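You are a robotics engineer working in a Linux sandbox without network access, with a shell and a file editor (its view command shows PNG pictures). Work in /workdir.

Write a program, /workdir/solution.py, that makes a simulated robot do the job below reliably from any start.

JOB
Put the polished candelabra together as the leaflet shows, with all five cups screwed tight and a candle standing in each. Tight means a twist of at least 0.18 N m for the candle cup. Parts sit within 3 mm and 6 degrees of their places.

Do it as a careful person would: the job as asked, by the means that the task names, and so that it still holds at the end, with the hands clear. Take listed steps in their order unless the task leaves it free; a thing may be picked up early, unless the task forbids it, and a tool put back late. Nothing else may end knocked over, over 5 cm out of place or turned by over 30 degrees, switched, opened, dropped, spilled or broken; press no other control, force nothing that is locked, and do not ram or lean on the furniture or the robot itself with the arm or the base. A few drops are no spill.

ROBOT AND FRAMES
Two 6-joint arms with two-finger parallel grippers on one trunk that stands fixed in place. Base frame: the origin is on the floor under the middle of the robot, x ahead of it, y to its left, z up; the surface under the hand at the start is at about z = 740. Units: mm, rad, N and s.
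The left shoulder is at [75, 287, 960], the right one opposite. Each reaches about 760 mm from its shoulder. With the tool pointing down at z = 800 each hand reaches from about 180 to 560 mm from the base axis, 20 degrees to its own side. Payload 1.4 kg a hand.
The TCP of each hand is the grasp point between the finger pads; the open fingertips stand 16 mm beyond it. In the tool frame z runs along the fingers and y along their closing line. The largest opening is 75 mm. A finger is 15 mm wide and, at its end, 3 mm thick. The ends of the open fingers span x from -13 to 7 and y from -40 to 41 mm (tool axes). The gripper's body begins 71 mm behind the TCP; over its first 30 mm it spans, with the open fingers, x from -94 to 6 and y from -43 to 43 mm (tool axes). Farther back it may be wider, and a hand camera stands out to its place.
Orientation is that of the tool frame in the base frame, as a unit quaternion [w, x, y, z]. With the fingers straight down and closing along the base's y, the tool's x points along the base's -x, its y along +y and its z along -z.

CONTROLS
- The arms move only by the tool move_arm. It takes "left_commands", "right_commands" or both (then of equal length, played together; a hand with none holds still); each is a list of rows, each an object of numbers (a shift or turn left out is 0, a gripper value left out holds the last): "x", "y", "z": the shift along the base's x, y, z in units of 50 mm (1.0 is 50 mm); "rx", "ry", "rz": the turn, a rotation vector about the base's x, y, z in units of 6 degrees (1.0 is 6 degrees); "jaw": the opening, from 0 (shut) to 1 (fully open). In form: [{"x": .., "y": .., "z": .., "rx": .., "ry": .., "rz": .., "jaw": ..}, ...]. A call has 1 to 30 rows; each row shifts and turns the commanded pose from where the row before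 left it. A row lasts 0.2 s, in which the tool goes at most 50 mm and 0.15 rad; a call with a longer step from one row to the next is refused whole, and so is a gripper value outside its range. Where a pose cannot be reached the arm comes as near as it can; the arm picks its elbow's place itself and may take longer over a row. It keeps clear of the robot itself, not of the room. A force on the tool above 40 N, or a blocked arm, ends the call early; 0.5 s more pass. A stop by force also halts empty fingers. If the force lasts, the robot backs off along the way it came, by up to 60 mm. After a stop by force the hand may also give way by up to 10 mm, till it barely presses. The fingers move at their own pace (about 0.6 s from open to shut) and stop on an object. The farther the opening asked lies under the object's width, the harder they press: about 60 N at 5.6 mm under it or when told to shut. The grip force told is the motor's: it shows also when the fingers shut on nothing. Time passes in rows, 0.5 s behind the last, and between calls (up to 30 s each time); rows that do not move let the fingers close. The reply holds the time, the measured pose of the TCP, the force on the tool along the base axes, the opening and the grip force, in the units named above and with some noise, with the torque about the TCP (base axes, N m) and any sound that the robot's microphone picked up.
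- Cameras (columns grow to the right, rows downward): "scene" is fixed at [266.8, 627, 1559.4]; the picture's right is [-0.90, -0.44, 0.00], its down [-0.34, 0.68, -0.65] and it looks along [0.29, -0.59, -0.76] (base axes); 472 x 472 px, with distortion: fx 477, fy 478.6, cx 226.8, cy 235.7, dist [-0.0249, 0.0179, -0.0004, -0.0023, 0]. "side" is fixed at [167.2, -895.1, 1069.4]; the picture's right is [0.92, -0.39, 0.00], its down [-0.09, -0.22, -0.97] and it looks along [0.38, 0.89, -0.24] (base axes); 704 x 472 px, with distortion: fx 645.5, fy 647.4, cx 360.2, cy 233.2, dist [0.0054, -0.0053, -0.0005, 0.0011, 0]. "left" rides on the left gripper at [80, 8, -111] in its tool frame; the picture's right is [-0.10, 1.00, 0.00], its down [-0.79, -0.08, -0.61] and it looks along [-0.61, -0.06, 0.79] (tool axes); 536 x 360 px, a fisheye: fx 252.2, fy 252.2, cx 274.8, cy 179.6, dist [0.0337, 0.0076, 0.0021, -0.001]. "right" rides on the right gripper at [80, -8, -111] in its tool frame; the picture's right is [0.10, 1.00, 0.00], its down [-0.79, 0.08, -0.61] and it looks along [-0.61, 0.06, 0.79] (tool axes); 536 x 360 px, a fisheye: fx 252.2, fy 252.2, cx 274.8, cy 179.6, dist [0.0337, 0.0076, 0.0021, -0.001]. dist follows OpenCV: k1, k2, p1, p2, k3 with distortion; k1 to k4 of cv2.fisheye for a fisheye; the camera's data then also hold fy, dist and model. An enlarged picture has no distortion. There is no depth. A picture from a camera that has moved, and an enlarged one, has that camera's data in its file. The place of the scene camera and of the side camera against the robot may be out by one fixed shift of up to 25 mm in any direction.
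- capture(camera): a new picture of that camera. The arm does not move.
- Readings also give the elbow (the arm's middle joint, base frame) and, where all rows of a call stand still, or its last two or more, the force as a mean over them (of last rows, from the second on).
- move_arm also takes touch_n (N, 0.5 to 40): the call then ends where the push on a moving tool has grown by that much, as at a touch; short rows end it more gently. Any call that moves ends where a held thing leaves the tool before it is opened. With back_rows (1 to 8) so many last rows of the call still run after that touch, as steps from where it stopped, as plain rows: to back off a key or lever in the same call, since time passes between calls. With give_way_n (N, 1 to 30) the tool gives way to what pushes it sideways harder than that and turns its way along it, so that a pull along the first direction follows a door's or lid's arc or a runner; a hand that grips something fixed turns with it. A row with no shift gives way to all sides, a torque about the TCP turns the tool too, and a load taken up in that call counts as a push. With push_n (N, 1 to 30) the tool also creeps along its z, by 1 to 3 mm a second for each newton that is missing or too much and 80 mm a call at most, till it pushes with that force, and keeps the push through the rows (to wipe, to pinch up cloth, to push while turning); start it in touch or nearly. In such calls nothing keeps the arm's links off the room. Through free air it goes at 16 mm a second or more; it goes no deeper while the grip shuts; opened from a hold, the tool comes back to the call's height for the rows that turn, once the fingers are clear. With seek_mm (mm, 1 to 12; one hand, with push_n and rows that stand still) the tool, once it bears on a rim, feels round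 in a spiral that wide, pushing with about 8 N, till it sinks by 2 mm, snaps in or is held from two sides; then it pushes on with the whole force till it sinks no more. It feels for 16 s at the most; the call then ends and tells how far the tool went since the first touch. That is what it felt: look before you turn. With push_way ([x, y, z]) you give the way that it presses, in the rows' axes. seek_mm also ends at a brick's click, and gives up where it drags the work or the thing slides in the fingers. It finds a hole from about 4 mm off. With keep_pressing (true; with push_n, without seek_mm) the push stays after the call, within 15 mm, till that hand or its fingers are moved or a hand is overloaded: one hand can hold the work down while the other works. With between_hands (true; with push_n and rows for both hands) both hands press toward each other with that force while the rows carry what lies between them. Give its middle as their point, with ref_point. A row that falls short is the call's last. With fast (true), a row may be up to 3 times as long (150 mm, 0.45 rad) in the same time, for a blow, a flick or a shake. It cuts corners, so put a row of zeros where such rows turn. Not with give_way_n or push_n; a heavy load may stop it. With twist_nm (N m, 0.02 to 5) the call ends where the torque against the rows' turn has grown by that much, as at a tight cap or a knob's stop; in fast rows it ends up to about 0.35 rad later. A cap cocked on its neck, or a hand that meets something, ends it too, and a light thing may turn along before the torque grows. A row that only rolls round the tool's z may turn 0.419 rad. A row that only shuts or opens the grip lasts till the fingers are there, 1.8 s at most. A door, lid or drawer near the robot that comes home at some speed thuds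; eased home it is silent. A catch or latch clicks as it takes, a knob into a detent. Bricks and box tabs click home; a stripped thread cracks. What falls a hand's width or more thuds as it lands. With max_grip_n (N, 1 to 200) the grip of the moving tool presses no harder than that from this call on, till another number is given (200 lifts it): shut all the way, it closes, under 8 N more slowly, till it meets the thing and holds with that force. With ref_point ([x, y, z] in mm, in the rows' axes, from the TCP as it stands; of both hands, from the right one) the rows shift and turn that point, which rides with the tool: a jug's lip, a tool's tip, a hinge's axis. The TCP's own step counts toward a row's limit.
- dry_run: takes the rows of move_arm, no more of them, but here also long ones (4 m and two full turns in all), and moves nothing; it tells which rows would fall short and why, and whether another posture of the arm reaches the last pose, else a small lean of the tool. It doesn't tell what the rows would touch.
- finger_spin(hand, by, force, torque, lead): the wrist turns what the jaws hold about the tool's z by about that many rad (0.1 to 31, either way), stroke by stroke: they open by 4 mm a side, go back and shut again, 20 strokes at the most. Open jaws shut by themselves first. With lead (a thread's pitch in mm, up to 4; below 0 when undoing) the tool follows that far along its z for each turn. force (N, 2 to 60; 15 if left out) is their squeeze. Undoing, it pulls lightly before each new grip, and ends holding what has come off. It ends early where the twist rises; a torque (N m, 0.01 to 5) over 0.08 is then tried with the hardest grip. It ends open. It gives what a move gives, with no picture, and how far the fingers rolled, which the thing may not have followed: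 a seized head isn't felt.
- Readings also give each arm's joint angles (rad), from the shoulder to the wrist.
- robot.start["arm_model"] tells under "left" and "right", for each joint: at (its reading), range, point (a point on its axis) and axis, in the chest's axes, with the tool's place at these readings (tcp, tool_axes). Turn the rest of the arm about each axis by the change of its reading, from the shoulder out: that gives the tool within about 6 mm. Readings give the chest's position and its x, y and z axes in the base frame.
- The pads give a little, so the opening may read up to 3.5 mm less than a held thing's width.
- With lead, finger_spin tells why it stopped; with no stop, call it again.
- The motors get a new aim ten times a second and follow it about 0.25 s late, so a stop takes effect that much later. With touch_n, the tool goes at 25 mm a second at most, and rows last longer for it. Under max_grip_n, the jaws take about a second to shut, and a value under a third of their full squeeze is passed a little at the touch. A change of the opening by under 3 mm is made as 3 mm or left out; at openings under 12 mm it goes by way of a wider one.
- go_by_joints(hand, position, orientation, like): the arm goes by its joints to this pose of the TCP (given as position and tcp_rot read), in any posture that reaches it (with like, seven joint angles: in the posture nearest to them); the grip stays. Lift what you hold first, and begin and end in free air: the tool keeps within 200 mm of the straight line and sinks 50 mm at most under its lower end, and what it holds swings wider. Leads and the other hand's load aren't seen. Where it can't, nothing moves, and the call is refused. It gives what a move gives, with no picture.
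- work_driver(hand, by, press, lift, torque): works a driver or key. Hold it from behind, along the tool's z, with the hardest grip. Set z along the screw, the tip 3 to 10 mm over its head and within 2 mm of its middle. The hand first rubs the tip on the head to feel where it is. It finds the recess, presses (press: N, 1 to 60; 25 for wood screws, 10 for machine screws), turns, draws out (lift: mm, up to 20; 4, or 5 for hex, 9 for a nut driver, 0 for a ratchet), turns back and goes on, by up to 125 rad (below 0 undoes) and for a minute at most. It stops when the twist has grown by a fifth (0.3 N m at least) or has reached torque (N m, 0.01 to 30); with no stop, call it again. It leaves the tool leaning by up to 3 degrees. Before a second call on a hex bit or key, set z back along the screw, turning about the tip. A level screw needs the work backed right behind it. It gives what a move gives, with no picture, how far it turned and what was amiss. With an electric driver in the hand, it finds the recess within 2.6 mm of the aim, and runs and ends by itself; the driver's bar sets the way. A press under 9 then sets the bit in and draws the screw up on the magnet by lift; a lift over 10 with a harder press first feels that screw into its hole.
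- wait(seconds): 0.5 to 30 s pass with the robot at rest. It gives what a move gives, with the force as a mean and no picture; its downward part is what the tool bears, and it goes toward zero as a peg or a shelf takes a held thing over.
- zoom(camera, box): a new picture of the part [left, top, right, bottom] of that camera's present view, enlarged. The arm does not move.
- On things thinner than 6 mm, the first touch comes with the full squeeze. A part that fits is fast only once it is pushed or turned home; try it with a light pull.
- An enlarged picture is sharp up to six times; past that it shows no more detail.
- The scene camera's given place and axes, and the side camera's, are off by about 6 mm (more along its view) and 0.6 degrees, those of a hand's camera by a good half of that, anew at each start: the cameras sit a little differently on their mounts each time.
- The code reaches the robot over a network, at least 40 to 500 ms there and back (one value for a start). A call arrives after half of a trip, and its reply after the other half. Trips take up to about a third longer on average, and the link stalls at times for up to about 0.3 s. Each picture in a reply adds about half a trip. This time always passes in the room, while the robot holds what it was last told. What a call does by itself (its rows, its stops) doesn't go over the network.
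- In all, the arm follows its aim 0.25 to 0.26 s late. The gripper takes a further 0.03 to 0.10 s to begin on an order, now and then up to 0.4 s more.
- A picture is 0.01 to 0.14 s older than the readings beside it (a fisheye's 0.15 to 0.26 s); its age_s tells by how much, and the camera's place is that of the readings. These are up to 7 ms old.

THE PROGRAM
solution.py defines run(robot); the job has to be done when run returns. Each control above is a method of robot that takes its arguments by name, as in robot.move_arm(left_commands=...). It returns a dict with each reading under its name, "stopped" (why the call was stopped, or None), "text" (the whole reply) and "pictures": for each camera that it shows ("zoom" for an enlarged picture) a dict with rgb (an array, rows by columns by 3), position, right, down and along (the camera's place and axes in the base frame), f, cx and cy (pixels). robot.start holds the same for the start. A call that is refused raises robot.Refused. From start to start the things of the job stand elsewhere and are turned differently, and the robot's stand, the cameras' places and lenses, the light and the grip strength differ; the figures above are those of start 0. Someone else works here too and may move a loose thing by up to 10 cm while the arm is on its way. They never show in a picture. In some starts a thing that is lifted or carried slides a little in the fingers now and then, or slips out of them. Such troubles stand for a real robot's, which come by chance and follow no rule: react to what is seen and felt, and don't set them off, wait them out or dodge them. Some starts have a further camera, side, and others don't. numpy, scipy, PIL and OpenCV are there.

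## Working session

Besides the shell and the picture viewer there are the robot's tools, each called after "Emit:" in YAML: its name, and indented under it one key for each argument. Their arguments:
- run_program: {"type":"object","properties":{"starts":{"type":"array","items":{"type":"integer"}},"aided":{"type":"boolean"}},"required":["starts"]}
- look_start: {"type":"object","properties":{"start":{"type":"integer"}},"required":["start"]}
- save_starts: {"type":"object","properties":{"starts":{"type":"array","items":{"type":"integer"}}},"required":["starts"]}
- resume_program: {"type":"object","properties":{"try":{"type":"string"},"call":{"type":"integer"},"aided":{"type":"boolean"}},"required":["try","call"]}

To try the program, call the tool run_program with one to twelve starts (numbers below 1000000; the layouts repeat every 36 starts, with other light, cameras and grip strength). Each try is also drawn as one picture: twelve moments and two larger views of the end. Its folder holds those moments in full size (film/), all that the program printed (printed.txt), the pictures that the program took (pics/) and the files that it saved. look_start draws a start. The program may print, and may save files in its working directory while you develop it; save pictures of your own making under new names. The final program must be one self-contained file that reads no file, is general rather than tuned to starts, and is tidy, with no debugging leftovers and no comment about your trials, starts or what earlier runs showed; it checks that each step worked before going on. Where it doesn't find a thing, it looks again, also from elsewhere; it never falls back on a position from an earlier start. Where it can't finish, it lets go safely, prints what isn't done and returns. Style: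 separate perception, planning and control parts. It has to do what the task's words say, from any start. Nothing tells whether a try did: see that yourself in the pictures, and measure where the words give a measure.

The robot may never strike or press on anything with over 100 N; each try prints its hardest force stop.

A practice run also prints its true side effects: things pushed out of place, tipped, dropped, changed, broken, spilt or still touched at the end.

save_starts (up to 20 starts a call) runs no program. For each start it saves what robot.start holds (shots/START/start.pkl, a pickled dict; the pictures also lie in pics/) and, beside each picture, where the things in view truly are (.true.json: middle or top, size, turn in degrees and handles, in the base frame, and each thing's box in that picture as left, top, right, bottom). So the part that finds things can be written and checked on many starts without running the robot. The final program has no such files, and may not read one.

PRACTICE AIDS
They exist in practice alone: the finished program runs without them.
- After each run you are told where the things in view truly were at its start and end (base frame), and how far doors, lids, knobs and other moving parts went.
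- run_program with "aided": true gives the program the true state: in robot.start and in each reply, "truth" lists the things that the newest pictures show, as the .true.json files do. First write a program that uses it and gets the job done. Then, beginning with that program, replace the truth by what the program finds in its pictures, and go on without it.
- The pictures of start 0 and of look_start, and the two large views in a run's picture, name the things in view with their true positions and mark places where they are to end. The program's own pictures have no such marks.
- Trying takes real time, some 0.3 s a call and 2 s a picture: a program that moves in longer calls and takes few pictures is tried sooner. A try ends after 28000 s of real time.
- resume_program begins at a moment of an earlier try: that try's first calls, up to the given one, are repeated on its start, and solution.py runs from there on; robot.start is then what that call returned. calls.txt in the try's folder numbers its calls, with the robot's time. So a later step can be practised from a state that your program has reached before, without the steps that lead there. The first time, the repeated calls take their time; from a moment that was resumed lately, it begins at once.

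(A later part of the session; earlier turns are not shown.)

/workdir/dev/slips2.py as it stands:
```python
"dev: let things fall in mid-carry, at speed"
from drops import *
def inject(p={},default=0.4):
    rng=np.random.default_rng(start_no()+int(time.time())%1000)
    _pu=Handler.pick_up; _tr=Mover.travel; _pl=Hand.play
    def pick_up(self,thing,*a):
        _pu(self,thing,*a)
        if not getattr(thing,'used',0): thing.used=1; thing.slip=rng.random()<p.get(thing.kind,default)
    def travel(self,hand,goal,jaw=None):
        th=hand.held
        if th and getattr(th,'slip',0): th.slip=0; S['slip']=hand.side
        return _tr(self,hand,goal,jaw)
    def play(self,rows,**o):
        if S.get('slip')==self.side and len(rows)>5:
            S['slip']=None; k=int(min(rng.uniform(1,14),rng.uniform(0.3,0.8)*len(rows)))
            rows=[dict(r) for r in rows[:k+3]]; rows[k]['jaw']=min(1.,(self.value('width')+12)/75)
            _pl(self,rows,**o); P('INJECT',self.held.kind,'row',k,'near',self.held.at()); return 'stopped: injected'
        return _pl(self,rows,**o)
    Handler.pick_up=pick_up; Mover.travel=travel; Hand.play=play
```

View /tmp/ov.png

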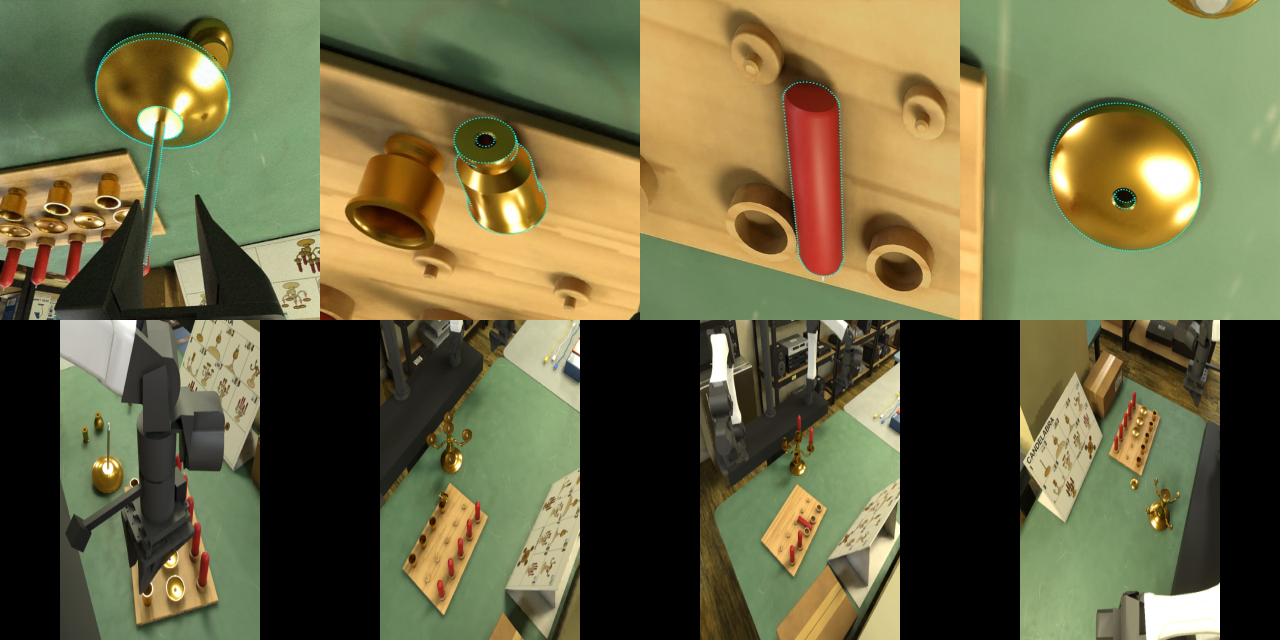

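```bash
cd /workdir; wc -l dev/src/*.py; cat solution.py
```

```text
   127 dev/src/a_geometry.py
   254 dev/src/b_shapes.py
   769 dev/src/c_perception.py
   451 dev/src/d_planning.py
   207 dev/src/e_control.py
   523 dev/src/f_job.py
  2331 total
import sys; sys.path.insert(0,'/workdir/dev')
from slips2 import *
def run(robot):
    inject({'foot':0.15,'candle':0.3})
    devrun(robot,noside=start_no()%2==1)
```

```bash
cd /workdir; cat dev/src/a_geometry.py dev/src/b_shapes.py
```

```text
"""Puts the candelabra together: collar, baluster, arm cross, sleeve, pans, cups, candles.

Units are mm, rad, N and s. A pose is a 4 x 4 matrix. The file has five parts: geometry,
shapes, perception, planning and control; run() at its end goes through the leaflet's steps.
"""
from contextlib import suppress
from itertools import islice, product

import cv2
import numpy as np
from scipy.linalg import block_diag
from scipy.spatial import ConvexHull, cKDTree
from scipy.spatial.transform import Rotation

# ======================================================================================
# Geometry
# ======================================================================================

UP = np.array([0.0, 0.0, 1.0])
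DEG = np.pi / 180


def unit(v):
    v = np.asarray(v, float)
    return v / (np.linalg.norm(v, axis=-1, keepdims=True) + 1e-12)


def skew(v):
    return np.array([[0, -v[2], v[1]], [v[2], 0, -v[0]], [-v[1], v[0], 0]])


def turn(vector):
    """Rotation matrix of a rotation vector."""
    return cv2.Rodrigues(np.array(vector, float))[0]


def turn_vector(R):
    """Rotation vector of a rotation matrix."""
    v = np.array([R[2, 1] - R[1, 2], R[0, 2] - R[2, 0], R[1, 0] - R[0, 1]]) / 2
    sine, cosine = np.linalg.norm(v), (np.trace(R) - 1) / 2
    if cosine < -0.99:
        return Rotation.from_matrix(R).as_rotvec()
    return v * np.arctan2(sine, cosine) / sine if sine > 1e-12 else v


def turn_onto(a, b):
    """The least rotation that takes direction a to direction b."""
    axis = np.cross(a, b)
    if np.linalg.norm(axis) < 1e-9:
        axis = np.cross(a, [0.6, 0.8, 0.0])
    return turn(unit(axis) * angle_between(a, b))


def angle_between(a, b):
    return np.arctan2(np.linalg.norm(np.cross(a, b)), np.dot(a, b))


def pose(R=np.eye(3), at=(0, 0, 0)):
    T = np.eye(4)
    T[:3, :3], T[:3, 3] = R, at
    return T


def inverse(T):
    return pose(T[:3, :3].T, -T[:3, :3].T @ T[:3, 3])


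def to_world(T, points):
    return np.asarray(points, float) @ T[:3, :3].T + T[:3, 3]


def to_local(T, points):
    return (np.asarray(points, float) - T[:3, 3]) @ T[:3, :3]


def shifted(T, by):
    return pose(T[:3, :3], T[:3, 3] + by)


def twisted(T, twist):
    """T shifted by twist[:3] and turned about its own origin by twist[3:]."""
    return pose(turn(twist[3:]) @ T[:3, :3], T[:3, 3] + twist[:3])


def turned_about(T, point, vector):
    R = turn(vector)
    return pose(R @ T[:3, :3], point + R @ (T[:3, 3] - point))


def twist_between(A, B):
    return np.r_[B[:3, 3] - A[:3, 3], turn_vector(B[:3, :3] @ A[:3, :3].T)]


def lever(offset):
    """Maps a twist about one point to the twist about a point that lies offset from it."""
    M = np.eye(6)
    M[:3, 3:] = -skew(offset)
    return M


def heading(v):
    return np.arctan2(v[1], v[0])


def flat(angle):
    """The level unit vector with this heading."""
    return np.array([np.cos(angle), np.sin(angle), 0.0])


def wrap(angle, period=2 * np.pi):
    return (angle + period / 2) % period - period / 2


def tool_axes(yaw, pitch):
    """Fingers down, leaning away from the hand's camera by pitch, then turned about z by yaw."""
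    return turn(yaw * UP) @ turn([0, -pitch, 0]) @ np.diag([-1.0, 1.0, -1.0])


def tool_yaw(T):
    return heading(np.cross(T[:3, 1], UP))


def upright_pitch(hold):
    """The tool's pitch at which a thing stands upright, from the thing's pose in the tool."""
    return np.arctan2(-hold[0, 2], -hold[2, 2])


# ======================================================================================
# Shapes: each solid gives its outline, what it hides, and points on its surface
# ======================================================================================

class Lathe:
    """A turned solid. The profile (r, z) runs out along the bottom, up, and in over the top."""

    def __init__(self, profile, at=(0, 0, 0), creases=()):
        self.corner = np.array(profile, float)
        self.at = np.array(at, float)
        self.creases = creases
        self.side = np.roll(self.corner, -1, 0) - self.corner
        self.length = np.linalg.norm(self.side, axis=1)
        self.normal = np.c_[self.side[:, 1], -self.side[:, 0]] / self.length[:, None]
        before = np.roll(self.normal, 1, 0)
        self.convex = before[:, 0] * self.normal[:, 1] > before[:, 1] * self.normal[:, 0]
        rings = []
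        for corner, side, length in zip(self.corner, self.side, self.length):
            for r, z in corner + np.arange(0, 1, 5 / length)[:, None] * side:
                a = np.linspace(0, 2 * np.pi, int(r * 1.3) + 3, endpoint=False)
                rings.append(np.c_[r * np.cos(a), r * np.sin(a), np.full(len(a), z)])
        self.cloud = np.vstack(rings) + self.at

    def outline(self, eye, step):
        eye = eye - self.at
        far, facing = np.hypot(eye[0], eye[1]) + 1e-9, heading(eye)
        points, tangents = [], []
        for k, (r, z) in enumerate(self.corner):
            if r > 0:
                count = max(10, int(2 * np.pi * r / step))
                a = (np.arange(count) + 0.5) * 2 * np.pi / count
                below, above = (self.normal[[k - 1, k], :1] * (far * np.cos(a) - r)
                                + self.normal[[k - 1, k], 1:] * (eye[2] - z) > 0)
                rim = (below != above) & self.convex[k]
                a = a[rim | (below & above & (k in self.creases))] + facing
                points.append(np.c_[r * np.cos(a), r * np.sin(a), np.full(len(a), z)])
                tangents.append(np.c_[-np.sin(a), np.cos(a), 0 * a])
            out, up = self.normal[k]
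            cosine = (r - up * (eye[2] - z) / out) / far if out > 0.05 else 1
            count = int(round(self.length[k] / step))
            if abs(cosine) < 1 and count:
                share = (np.arange(count)[:, None] + 0.5) / count
                for a in (facing + np.arccos(cosine), facing - np.arccos(cosine)):
                    line = self.side[k, 0] * flat(a) + self.side[k, 1] * UP
                    points.append(r * flat(a) + z * UP + share * line)
                    tangents.append(np.tile(unit(line), (count, 1)))
        return np.vstack(points) + self.at, np.vstack(tangents)

    def hides(self, points, ray, far):
        """Whether each ray crosses one of the profile's cones on its way to the eye."""
        p = points - self.at
        out, up = self.normal.T
        level = (self.corner * self.normal).sum(1) - 0.05
        u, w = level - up * p[:, 2:], -up * ray[:, 2:]
        a = out ** 2 * (ray[:, :2] ** 2).sum(1)[:, None] - w * w + 1e-12
        b = out ** 2 * (p[:, :2] * ray[:, :2]).sum(1)[:, None] - u * w
        c = out ** 2 * (p[:, :2] ** 2).sum(1)[:, None] - u * u
        root = np.sqrt(np.maximum(b * b - a * c, 0)) * (np.abs(out) > 1e-6)
        crossed = np.zeros(a.shape, bool)
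        for t in ((root - b) / a, (-root - b) / a):
            r = np.hypot(p[:, :1] + t * ray[:, :1], p[:, 1:2] + t * ray[:, 1:2])
            z = p[:, 2:] + t * ray[:, 2:]
            share = ((r - self.corner[:, 0]) * self.side[:, 0]
                     + (z - self.corner[:, 1]) * self.side[:, 1]) / self.length ** 2
            crossed |= ((t > 0.4) & (t < far[:, None]) & (share >= 0) & (share <= 1)
                        & (np.abs(out * r + up * z - level) < 1e-3))
        return crossed.any(1)


class Tube:
    """A round bar along a path; with no radius, a bare edge."""

    def __init__(self, path, radius):
        self.path, self.radius = np.array(path, float), radius
        self.axis, along = self.walk(3.0)
        side = unit(np.cross(along, [0.3, 0.5, 0.8]))
        self.cloud = np.vstack([self.axis + radius * sign * way for sign in (1, -1)
                                for way in (side, np.cross(along, side))])

    def walk(self, step):
        points, tangents = [], []
        for a, b in zip(self.path, self.path[1:]):
            count = max(1, int(round(np.linalg.norm(b - a) / step)))
            points.append(a + (np.arange(count)[:, None] + 0.5) / count * (b - a))
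            tangents.append(np.tile(unit(b - a), (count, 1)))
        return np.vstack(points), np.vstack(tangents)

    def outline(self, eye, step):
        if not self.radius:
            return self.walk(step)
        points, tangents = self.walk(2 * step)
        side = unit(np.cross(tangents, points - eye)) * self.radius
        return np.vstack([points + side, points - side]), np.vstack([tangents, tangents])

    def hides(self, points, ray, far):
        gap = self.axis - points[:, None]
        t = (gap * ray[:, None]).sum(2)
        return ((t > 0) & ((gap ** 2).sum(2) - t * t < (0.93 * self.radius) ** 2)).any(1)


class Block:
    """The convex hull of some corners. It has no outline of its own."""

    def __init__(self, corners):
        self.cloud = np.array(corners, float)
        self.planes = np.unique(ConvexHull(self.cloud).equations.round(6), axis=0)

    def outline(self, eye, step):
        return np.zeros((0, 3)), np.zeros((0, 3))

    def distance(self, points):
        return (points @ self.planes[:, :3].T + self.planes[:, 3]).max(1)

    def hides(self, points, ray, far):
        height = points @ self.planes[:, :3].T + self.planes[:, 3] - 0.8
        rate = ray @ self.planes[:, :3].T + 1e-12
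        t = -height / rate
        enter = np.where(rate < 0, t, -np.inf).max(1)
        leave = np.where(rate > 0, t, np.inf).min(1)
        return np.maximum(enter, 0) < np.minimum(leave, far)


class Shape:
    """Solids that make up one rigid thing."""

    def __init__(self, *solids):
        self.solids = solids
        self.cloud = np.vstack([s.cloud for s in solids])
        self.centre, self.radius = self.ball(self.cloud)
        self.balls = [self.ball(s.cloud) for s in solids]

    @staticmethod
    def ball(cloud):
        centre = (cloud.min(0) + cloud.max(0)) / 2
        return centre, np.linalg.norm(cloud - centre, axis=1).max() + 2

    def outline(self, eye, step):
        parts = [s.outline(eye, step) for s in self.solids]
        return np.vstack([p for p, _ in parts]), np.vstack([t for _, t in parts])

    def hides(self, points, eye):
        far = np.linalg.norm(eye - points, axis=1)
        ray = (eye - points) / far[:, None]
        hidden = np.zeros(len(points), bool)
        for solid, (centre, radius) in zip(self.solids, self.balls):
            gap = centre - points
            near = ((gap ** 2).sum(1) - (gap * ray).sum(1) ** 2 < radius ** 2) & ~hidden
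            if near.any():
                hidden[near] = solid.hides(points[near], ray[near], far[near])
        return hidden


def box(xs, ys, zs):
    return [(x, y, z) for x in xs for y in ys for z in zs]


TABLE = 740.0
ROD_TOP, ROD_THREAD = 153.0, 14.4
ARM_RADIUS, ARM_SEAT, ARM_STUD_TOP = 85.0, 36.0, 49.5
HUB_BOTTOM = 19.0
PAN_FLOOR, CUP_FLOOR, CUP_RIM = 3.0, 14.0, 36.0
STACK = {"collar": 22.0, "baluster": 42.0, "cross": 84.0 - HUB_BOTTOM, "sleeve": 106.0}
STACK_TOP = 140.0
TRAY_TOP, TRAY_HALF = 10.0, (165.0, 110.0)
TRAY_COLUMNS = (-130.0, -65.0, 0.0, 65.0, 130.0)
TRAY_ROWS = {"cup": (-75.0, TRAY_TOP), "pan": (0.0, TRAY_TOP + 8), "candle": (75.0, TRAY_TOP)}


def cross_shape():
    solids = [Lathe([(4.3, 19), (14.4, 19), (14.4, 38.5), (13, 40.7), (4.3, 40.7)], creases=(3, 4))]
    bar = [(15, 24.5), (24.7, 24.5), (29.7, 22.5), (45, 6.6), (69.4, 6.3), (81.3, 12.6),
           (84.9, 18.7), (85, 30)]
    seat = [(0, 31.3), (9.7, 31.3), (9.7, 36), (2.8, 36), (2.8, 48), (1.85, 49.5), (0, 49.5)]
    for way in map(flat, np.arange(4) * np.pi / 2):
        solids.append(Lathe(seat, ARM_RADIUS * way, creases=(2,)))
        solids.append(Tube([r * way + z * UP for r, z in bar], 4.0))
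    return Shape(*solids)


def tray_shape():
    x, y = TRAY_HALF
    solids = [Tube([(-x, -y, TRAY_TOP), (x, -y, TRAY_TOP), (x, y, TRAY_TOP), (-x, y, TRAY_TOP),
                    (-x, -y, TRAY_TOP)], 0)]
    for column in TRAY_COLUMNS:
        solids.append(Lathe([(11.75, 0), (15.9, 0), (15.9, 14), (11.75, 14)],
                            (column, 75, TRAY_TOP), creases=(2, 3)))
        solids.append(Lathe([(0, 0), (9, 0), (9, 8), (2.9, 8), (2.9, 13), (1.9, 14.2), (0, 14.2)],
                            (column, 0, TRAY_TOP)))
    return Shape(*solids)


SHAPES = {
    "foot": Shape(Lathe([(0, 0), (55.7, 0), (55.7, 4.8), (50, 8.1), (35, 13.6), (22.2, 18.2),
                         (18.8, 22.1), (3.95, 22.1), (3.95, 138.6), (2.9, 138.6), (2.9, 151.7),
                         (1.85, 153.1), (0, 153.1)], creases=(2, 6))),
    "collar": Shape(Lathe([(4.4, 0), (17.95, 0), (17.95, 8.8), (16.75, 10.7), (12.9, 14.1),
                           (12.5, 20), (4.4, 20)], creases=(0, 1, 5, 6))),
    "baluster": Shape(Lathe([(4.4, 0), (12, 0), (17, 4.5), (20, 11), (20.5, 15.5), (19, 22),
                             (15.5, 28.5), (11, 35.5), (10, 38), (13, 40), (13, 42), (4.4, 42)],
                            creases=(0, 10, 11))),
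    "sleeve": Shape(Lathe([(4.4, 0), (12, 0), (12, 3), (10, 5), (10, 29), (12, 31), (12, 34),
                           (4.4, 34)], creases=(0, 1, 6, 7))),
    "cross": cross_shape(),
    "pan": Shape(Lathe([(3.45, 0), (8.6, 0), (24.47, 5), (24.47, 9), (22.37, 9), (22.37, 5.5),
                        (9, 3), (3.45, 3)], creases=(0, 3, 4, 5, 7))),
    "cup": Shape(Lathe([(3, 0), (10.4, 0), (10.4, 2.9), (8.7, 5.6), (9.2, 8.8), (13.45, 13),
                        (13.45, 32), (15, 34), (15, 36), (12.23, 36), (11.6, 32.4), (11.6, 14),
                        (0, 14), (0, 10), (3, 10)], creases=(0, 1, 8, 9))),
    "candle": Shape(Lathe([(0, 0), (8.8, 0), (10.5, 2), (10.5, 76.2), (8.9, 81.1), (3.1, 86),
                           (0, 86)])),
    "tray": tray_shape(),
}
# The tilts, in degrees, at which a thing that has fallen over can come to rest.
FALLEN = {"collar": (90, 116, 180), "baluster": (78, 108, 180), "sleeve": (90,),
          "pan": (16, 180), "cup": (74, 90, 180), "candle": (90,)}


def resting(kind, R):
    """The pose of a thing that is turned by R and lies on a level support, over the origin."""
    shape = SHAPES[kind]
    return pose(R, -np.r_[(R @ shape.centre)[:2], (shape.cloud @ R[2]).min()])


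def is_upright(T):
    return T[2, 2] > 0.85


# The robot's stand, in the base frame.
STAND_FRONT, STAND_TOP, SHOULDER_RADIUS = 168.0, 857.0, 70.0
STAND = Shape(Block(box((0, STAND_FRONT), (-430, 430), (TABLE, STAND_TOP))))

# The gripper, in the tool frame. A finger's sections are (z, least x, thickness).
FULL_OPEN = 75.0
FINGER_SECTIONS = [(16, -5.5, 3), (-12, -31, 7.5), (-38, -62, 19), (-47, -97, 22), (-62, -97, 23)]
FINGER_EDGES = [[(7.9, 0.9, 13.6), (8, 2.6, 5.8), (8, 4.3, -4.3), (8.1, 6.3, -15.8),
                 (8.2, 12.2, -30.5), (8.3, 18.1, -44.5)],
                [(5.9, 0, 13.8), (-4.3, 0, 13.7), (-9.7, 0, 8.7), (-20.5, 0, -4.8),
                 (-32.6, 0.9, -18.2), (-40.6, 1.3, -27.7)]]
OPEN_FINGERS = Shape(*[Tube((np.array(edge) + [0, FULL_OPEN / 2, 0]) * [1, side, 1], 0)
                       for edge in FINGER_EDGES for side in (1, -1)])
FINGER_BLOCKS = {side: [Block([(x, side * y, z) for z, back, thick in pair
                               for x in (7, back) for y in (0, thick)])
                        for pair in zip(FINGER_SECTIONS, FINGER_SECTIONS[1:])]
                 for side in (1, -1)}
PALM_BLOCKS = [Block(box((-95, 6), (-46, 46), (-62, -86))),
               Block([(-44 + 36 * np.cos(a), 36 * np.sin(a), z)
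                      for a in np.arange(8) * np.pi / 4 for z in (-86, -270)])]
CAMERA_BLOCKS = [Block(box((-10, 75), (-11, 11), (-119, -129))),
                 Block([(x, y, z) for y in (-22, 22)
                        for x, z in ((71, -121), (91, -104), (108, -125), (87, -142))])]
FINGER_SHAPES = {side: Shape(*blocks) for side, blocks in FINGER_BLOCKS.items()}
PALM_SHAPE, CAMERA_SHAPE = Shape(*PALM_BLOCKS), Shape(*CAMERA_BLOCKS)
```

```bash
cd /workdir; sed -n 1,400p dev/src/c_perception.py
```

```text
# ======================================================================================
# Perception: cameras, edges, and one joint estimate of where everything is
# ======================================================================================

class View:
    """One picture and its lens. Its pose is set from the estimate, not from the readings."""

    def __init__(self, picture):
        self.rgb = picture["rgb"]
        self.size = np.array(self.rgb.shape[1::-1])
        self.focal = np.array([picture["f"], picture.get("fy", picture["f"])], float)
        self.middle = np.array([picture["cx"], picture["cy"]], float)
        self.model, self.dist = picture.get("model"), picture.get("dist")
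        axes = np.array([picture["right"], picture["down"], picture["along"]]).T
        self.pose = pose(Rotation.from_matrix(axes).as_matrix(), picture["position"])
        self.cache = {}

    def project(self, points):
        local = to_local(self.pose, np.atleast_2d(points))
        k = self.dist
        if self.model == "fisheye":
            r = np.hypot(local[:, 0], local[:, 1]) + 1e-9
            a = np.arctan2(r, local[:, 2])
            xy = local[:, :2] * (a * np.polyval([k[3], k[2], k[1], k[0], 1], a * a) / r)[:, None]
        else:
            xy = local[:, :2] / np.maximum(local[:, 2:], 1.0)
            if self.model:
                x, y = xy.T
                r2 = x * x + y * y
                xy = (xy * np.polyval([k[4], k[1], k[0], 1], r2)[:, None]
                      + np.c_[2 * k[2] * x * y + k[3] * (r2 + 2 * x * x),
                              2 * k[3] * x * y + k[2] * (r2 + 2 * y * y)])
        return xy * self.focal + self.middle

    def shows(self, pixels, border=3):
        return ((pixels >= border) & (pixels < self.size - 1 - border)).all(1)

    def scale_at(self, point):
        """Pixels per mm."""
        return self.focal[0] / np.linalg.norm(point - self.pose[:3, 3])

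    def motion(self, points):
        """Pixels per mm of shift along each base axis: points x 2 x 3."""
        here = self.project(points)
        return np.stack([(self.project(points + 0.05 * e) - here) / 0.05 for e in np.eye(3)], 2)

    def tones(self, blur, shrink=1):
        """The picture with its highlights compressed."""
        if (blur, shrink) not in self.cache:
            image = np.sqrt(self.rgb.astype(np.float32) + 8)
            if shrink > 1:
                image = cv2.resize(image, None, fx=1 / shrink, fy=1 / shrink,
                                   interpolation=cv2.INTER_AREA)
            self.cache[blur, shrink] = cv2.GaussianBlur(image, (0, 0), blur)
        return self.cache[blur, shrink]

    def edges_along(self, pixels, normals, reach):
        """The clearest edges on each normal: their offsets in pixels, and strengths from 0 to 1."""
        blur = 1.0 if reach < 12 else 1.5
        step = blur / 2
        offsets = np.arange(-reach - 2 * step, reach + 2.1 * step, step)
        lines = []
        for aside in (-1.5, 0, 1.5):
            start = pixels + aside * blur * normals[:, ::-1] * [-1, 1]
            at = (start[:, None] + offsets[:, None] * normals[:, None]).astype(np.float32)
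            lines.append(cv2.remap(self.tones(blur), at[..., 0], at[..., 1], cv2.INTER_CUBIC,
                                   borderMode=cv2.BORDER_REPLICATE))
        mean = sum(lines) / 3
        slope = np.linalg.norm(mean[:, 2:] - mean[:, :-2], axis=2)
        askew = np.linalg.norm(lines[2] - lines[0], axis=2)[:, 2:-2] / 3
        before, here, after = slope[:, :-2], slope[:, 1:-1], slope[:, 2:]
        peak = (here > before) & (here >= after)
        where = offsets[2:-2] + np.where(peak, step / 2 * (before - after)
                                         / np.minimum(before - 2 * here + after, -1e-9), 0)
        strength = saturate(here - 1.5 * askew) * peak
        best = np.argsort(-strength, axis=1)[:, :max(3, int(reach / 4))]
        return np.take_along_axis(where, best, 1), np.take_along_axis(strength, best, 1)

    def edge_maps(self, shrink):
        """For eight directions, how much each pixel stands out as an edge of that direction."""
        if shrink not in self.cache:
            image = self.tones(0.8, shrink)
            gx, gy = cv2.Sobel(image, -1, 1, 0) / 8, cv2.Sobel(image, -1, 0, 1) / 8
            sizes = [np.linalg.norm(gx * c + gy * s, axis=2).astype(np.float32)
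                     for c, s, _ in map(flat, np.arange(8) * np.pi / 8)]
            maps = [saturate(sizes[k] - 1.5 * sizes[k - 4]) for k in range(8)]
            self.cache[shrink] = np.array([m - 0.7 * cv2.GaussianBlur(m, (0, 0), 5) for m in maps])
        return self.cache[shrink]

    def best_shifts(self, pixels, normals, reach, shrink):
        """The few shifts in the picture that lay an outline best on its edges."""
        r = int(np.ceil(reach / shrink))
        maps = np.pad(self.edge_maps(shrink), ((0, 0), (r + 1, r + 1), (r + 1, r + 1)))
        cells = np.round((pixels + 0.5) / shrink + 0.5).astype(int)
        ways = np.round(np.arctan2(normals[:, 1], normals[:, 0]) * 8 / np.pi).astype(int) % 8
        score = np.zeros((2 * r + 1, 2 * r + 1), np.float32)
        for (x, y), way in zip(cells, ways):
            score += maps[way, y:y + 2 * r + 1, x:x + 2 * r + 1]
        peaks = np.argwhere((score >= cv2.dilate(score, np.ones((5, 5))))
                            & (score >= score.max() - 0.25 * abs(score.max())))
        peaks = peaks[np.argsort(-score[tuple(peaks.T)])[:3]]
        return (peaks[:, ::-1] - r) * shrink


class Search:
    """Scores the places of a grid on the table and the tray as places of a thing in one picture."""

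    STEP = 3.0

    def __init__(self, view, screens, grid):
        self.view, self.grid = view, grid
        self.shrink = int(np.clip(view.scale_at(grid.mean((0, 1))) * self.STEP / 2, 1, 5))
        self.open = self.uncovered(screens)
        self.edges = self.open * [cv2.dilate(edges, np.ones((3, 3)))
                                  for edges in view.edge_maps(self.shrink)]
        red, green, blue = np.log(view.tones(0.8, self.shrink)).transpose(2, 0, 1) * 2
        warm, reddish = (tint - self.ground_tint(tint) for tint in (red - blue, red - green))
        alien = np.clip(np.maximum(warm / 0.4, reddish / 0.2) - 0.4, 0, 1)
        wax = np.clip((red - green - self.ground_tint(red - green).min() - 0.7) / 0.4, 0, 1)
        self.alien, self.wax = (2 * alien - 1) * self.open, wax * self.open

    def uncovered(self, screens):
        """1 where no known thing shows in the picture, else 0."""
        view = self.view
        image = np.ones(view.tones(0.8, self.shrink).shape[:2], np.float32)
        for shape, T in screens:
            for solid in shape.solids:
                points = to_world(T, solid.cloud)
                if to_local(view.pose, points)[:, 2].min() > 1:
                    pixels = np.int32(np.clip(view.project(points) / self.shrink, -4000, 4000))
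                    if isinstance(solid, Block):
                        cv2.fillConvexPoly(image, cv2.convexHull(pixels), 0)
                    else:
                        size = int(3 * view.scale_at(points[0]) / self.shrink) + 1
                        for pixel in pixels.tolist():
                            cv2.circle(image, pixel, size, 0, -1)
        return image

    def ground_tint(self, tint):
        """The tint of table and tray: of each, the least warm of what covers much of it."""
        ground = np.zeros_like(tint)
        for level in np.unique(self.grid[..., 2]):
            places = self.grid[self.grid[..., 2] == level][::7]
            values = self.read(np.where(self.open > 0, tint, np.nan), places, np.nan)
            shown = np.isfinite(values)
            if shown.sum() > 20 and level == TABLE:
                ground[:] = np.percentile(values[shown], 25)
            elif shown.sum() > 20:
                pixels = (self.view.project(places[shown]) / self.shrink).astype(np.int32)
                cv2.fillConvexPoly(ground, cv2.convexHull(pixels),
                                   float(np.percentile(values[shown], 25)))
        return ground

    def read(self, image, points, outside=0.0, ways=None):
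        pixels = self.view.project(points.reshape(-1, 3))
        shown = self.view.shows(pixels, 3 + self.shrink)
        x, y = (pixels * shown[:, None] / self.shrink + 0.5 / self.shrink).astype(int).T.reshape(
            2, *points.shape[:-1])
        return np.where(shown.reshape(x.shape), image[y, x] if ways is None else image[ways, y, x],
                        outside)

    def evidence(self, kind, T):
        """For each place: the outline lies on edges, and the body stands out from the table."""
        shape, places = SHAPES[kind], self.grid.reshape(-1, 3)
        body = to_world(T, some(shape.cloud, 41))
        colour = 2 * self.wax if kind == "candle" else self.alien
        likely = np.flatnonzero(self.read(colour, body[::5] + places[:, None]).mean(1)
                                > (-0.2 if kind == "cross" else 0.3))
        patches = np.unique(places[likely, :2] // 60, axis=0, return_inverse=True)[1].ravel()
        score = np.zeros(len(places), np.float32)
        for patch in np.unique(patches):
            members = likely[patches == patch]
            at, middle = places[members, None], places[members].mean(0)
            eye = to_local(shifted(T, middle), self.view.pose[:3, 3])
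            points, tangents = shape.outline(eye, shape.radius / 10)
            shown = some(np.flatnonzero(~shape.hides(points, eye)), 80)
            points, tangents = points[shown], tangents[shown]
            aside = 4 * unit(np.cross(tangents, points - eye))
            ring = np.vstack([points + aside, points - aside])
            ring = ring[~shape.hides(ring + 200 * unit(ring - eye), eye)]
            along = np.einsum("nij,nj->ni", self.view.motion(to_world(T, points) + middle),
                              tangents @ T[:3, :3].T)
            ways = np.round(np.arctan2(along[:, 0], -along[:, 1]) * 8 / np.pi).astype(int) % 8
            edge = self.read(self.edges, to_world(T, points) + at, ways=ways).mean(1)
            inside = self.read(colour, body + at).mean(1)
            outside = self.read(colour, to_world(T, ring) + at).mean(1)
            score[members] = 0.5 * edge + 0.3 * (inside - outside)
        return score.reshape(self.grid.shape[:2])

    def peaks(self, maps, poses, count):
        """The best few poses, no two at the same place; each map belongs to one of the poses."""
        best, which = np.max(maps, axis=0), np.argmax(maps, axis=0)
        tops = np.argwhere((best >= cv2.dilate(best, np.ones((9, 9)))) & (best > 0.3))
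        tops = tops[np.argsort(-best[tuple(tops.T)])[:count]]
        return [(best[i, j], shifted(poses[which[i, j]], self.grid[i, j])) for i, j in tops]

    def among(self, kind, poses, count):
        return self.peaks([self.evidence(kind, T) for T in poses], poses, count)

    def standing(self, kind, last):
        """Poses of a thing that stands upright. If it is round, it keeps its last heading."""
        if kind == "tray":
            return self.tray()
        yaws = np.arange(0, 90, 5) * DEG if kind == "cross" else [heading(last[:3, 0])]
        return self.among(kind, [pose(turn(yaw * UP)) for yaw in yaws], 3)

    def fallen(self, kind):
        """Poses of a thing that is upside down or lies on its side, either way round."""
        found = []
        for tilt in FALLEN.get(kind, ()):
            yaws = [0] if tilt == 180 else range(0, 360, 10)
            poses = [resting(kind, turn(yaw * DEG * UP) @ turn([0, tilt * DEG, 0])) for yaw in yaws]
            for worth, T in self.among(kind, poses, 2):
                found.append((worth, T))
                if tilt < 180:
                    middle = to_world(T, SHAPES[kind].centre)
                    found.append((worth, turned_about(T, middle, np.pi * UP)))
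        return found

    def tray(self):
        """The tray is a board that stands out from the table, with a row of candles."""
        board = self.read(self.alien, self.grid + TRAY_TOP * UP).astype(np.float32)
        candles = cv2.dilate(self.evidence("candle", pose(at=TRAY_TOP * UP)), np.ones((3, 3)))
        rim = np.array([(x, y) for x in np.linspace(-1, 1, 7) for y in np.linspace(-1, 1, 5)
                        if max(abs(x), abs(y)) == 1])
        probes = ([(board, 0.3 / len(rim), at) for at in rim * (np.array(TRAY_HALF) - 9)]
                  + [(board, -0.3 / len(rim), at) for at in rim * (np.array(TRAY_HALF) + 9)]
                  + [(candles, 0.1, (column, TRAY_ROWS["candle"][0])) for column in TRAY_COLUMNS])
        poses = [pose(turn(yaw * UP)) for yaw in np.arange(0, 360, 2) * DEG]
        maps = [sum(weight * self.beside(image, T[:2, :2] @ at) for image, weight, at in probes)
                for T in poses]
        return self.peaks(maps, poses, 2)

    def beside(self, scores, offset):
        """For each place of the grid, the score of the place that lies offset from it."""
        shift = np.c_[np.eye(2), offset[::-1] / -self.STEP]
        return cv2.warpAffine(scores, shift, scores.shape[::-1])


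def some(items, count):
    """At most so many of the items, evenly spread."""
    return items[np.linspace(0, len(items) - 1, min(len(items), count)).astype(int)]


def saturate(slope):
    squared = np.maximum(slope, 0) ** 2
    return squared / (squared + 0.04)


class Belief:
    """The covariance of the errors of all frames (an extended Kalman filter)."""

    def __init__(self):
        self.cov = np.zeros((0, 0))
        self.frames = []

    def add(self, frame, sigma):
        index = np.arange(len(sigma)) + len(self.cov)
        self.cov = block_diag(self.cov, np.diag(np.square(sigma)))
        self.frames.append(frame)
        return index

    def fade(self, index, keep, sigma):
        """Keep a share of these errors and add new ones of size sigma."""
        self.cov[index] *= keep
        self.cov[:, index] *= keep
        self.cov[index, index] += np.square(sigma)

    def replace(self, index, J):
        """These errors become J @ (all errors)."""
        rows = J @ self.cov
        block = rows @ J.T
        self.cov[index], self.cov[:, index] = rows, rows.T
        self.cov[np.ix_(index, index)] = block

    def correct(self, errors):
        for frame in self.frames:
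            frame.nudge(errors[frame.index])


def sigmas(across, along, tilt, yaw=0.0):
    return np.array([across, across, along, tilt, tilt, yaw])


class Frame:
    """An uncertain pose, given in its parent's frame (None: the room)."""

    def __init__(self, belief, parent, local, sigma):
        self.belief, self.parent, self.local = belief, parent, local
        self.index = belief.add(self, sigma)

    def world(self):
        return self.parent.world() @ self.local if self.parent else self.local

    def at(self):
        return self.world()[:3, 3]

    def axis(self):
        return self.world()[:3, 2]

    def jacobian(self, point):
        """How all errors shift and turn this frame, as a twist about a point."""
        if self.parent:
            J, axes = self.parent.jacobian(point), self.parent.world()[:3, :3]
        else:
            J, axes = np.zeros((6, len(self.belief.cov))), np.eye(3)
        J[:, self.index] += lever(point - self.at()) @ block_diag(axes, axes)
        return J

    def nudge(self, errors):
        self.local = twisted(self.local, errors)

    def attach(self, parent, local, sigma):
        self.parent, self.local = parent, local
        self.belief.fade(self.index, 0.0, sigma)

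    def hand_over(self, parent):
        """Stay in place, as sure as before, but from now on ride with another frame."""
        T, J = self.world(), self.jacobian(self.at())
        if parent:
            axes = parent.world()[:3, :3].T
            J = block_diag(axes, axes) @ (J - parent.jacobian(self.at()))
            T = inverse(parent.world()) @ T
        self.belief.replace(self.index, J)
        self.parent, self.local = parent, T

    def loosen(self, sigma):
        self.belief.fade(self.index, 1.0, sigma)

    def set_offset(self, k, value, sigma):
        """Something has pushed the frame to this coordinate along its parent's axis k."""
        self.local[k, 3] = value
        self.belief.fade(self.index[k:k + 1], 0.0, sigma)


class Thing(Frame):
    """A frame with a shape.

    If it gets lost, it is first looked for at its haunts. tried lists the yaws with which a hand
    has failed to take it from where it is, and blanks the places where a hand has not found it.
    """

    def __init__(self, belief, kind, parent, local, sigma, shape=None):
        super().__init__(belief, parent, local, sigma)
        self.kind, self.shape = kind, shape or SHAPES[kind]
        self.lost, self.seat = False, None
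        self.haunts, self.tried, self.blanks = [], [], []

    def base(self):
        """The thing at the bottom of the pile that this one is in."""
        return self.parent.base() if isinstance(self.parent, Thing) else self

    def cloud(self):
        return to_world(self.world(), self.shape.cloud)

    def centre(self):
        return to_world(self.world(), self.shape.centre)


class ToolFrame:
    """Where a hand truly is: its reading, plus what the motors do not see.

    The errors are six joint offsets, five of the arm's footing, three of sag, the first joint's
    play, and a last small twist for the rest, which fades as the hand travels.
    """

    SIGMA = np.array([0.012, 0.012, 0.012, 0.05, 0.035, 0.04, 10, 7, 5, 0.012, 0.012,
                      0.008, 0.008, 0.01, 0.001])
    REST = np.array([0.55, 0.55, 0.4, 0.002, 0.002, 0.002])
    PLAY = 0.002

    def __init__(self, belief, chain, read, joints):
        self.belief, self.chain, self.parent = belief, chain, None
        self.errors = np.zeros(len(self.SIGMA) + 6)
        self.index = belief.add(self, np.r_[self.SIGMA, self.REST])
        self.read, self.joints, self.true = read, joints, None
        self.flank = 0.0

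    def update(self, read, joints):
        step = twist_between(self.read, read)
        way = np.linalg.norm(step[:3]) + 150 * np.linalg.norm(step[3:])
        keep = np.exp(-(way + 25 * (way > 0.5)) / 200)
        self.errors[-6:] *= keep
        self.belief.fade(self.index[-6:], keep, self.REST * np.sqrt(1 - keep ** 2))
        self.flank = self.flank_at(joints)
        self.read, self.joints, self.true = read, joints, None

    def flank_at(self, joints):
        """Where in its play, from -1 to 1, the first joint lies after a move to these joints."""
        return np.clip(self.flank - (joints[0] - self.joints[0]) / self.PLAY, -1, 1)

    def sag_arms(self, joints):
        T, points, axes = self.chain.links(joints)
        outward = np.cross(axes[1], UP)
        return np.array([(points[4] - points[1]) @ outward / 300,
                         (points[4] - points[2]) @ outward / 300,
                         (T[:3, 3] - points[3]) @ outward / 100])

    def true_of(self, read, joints):
        e = self.errors
```

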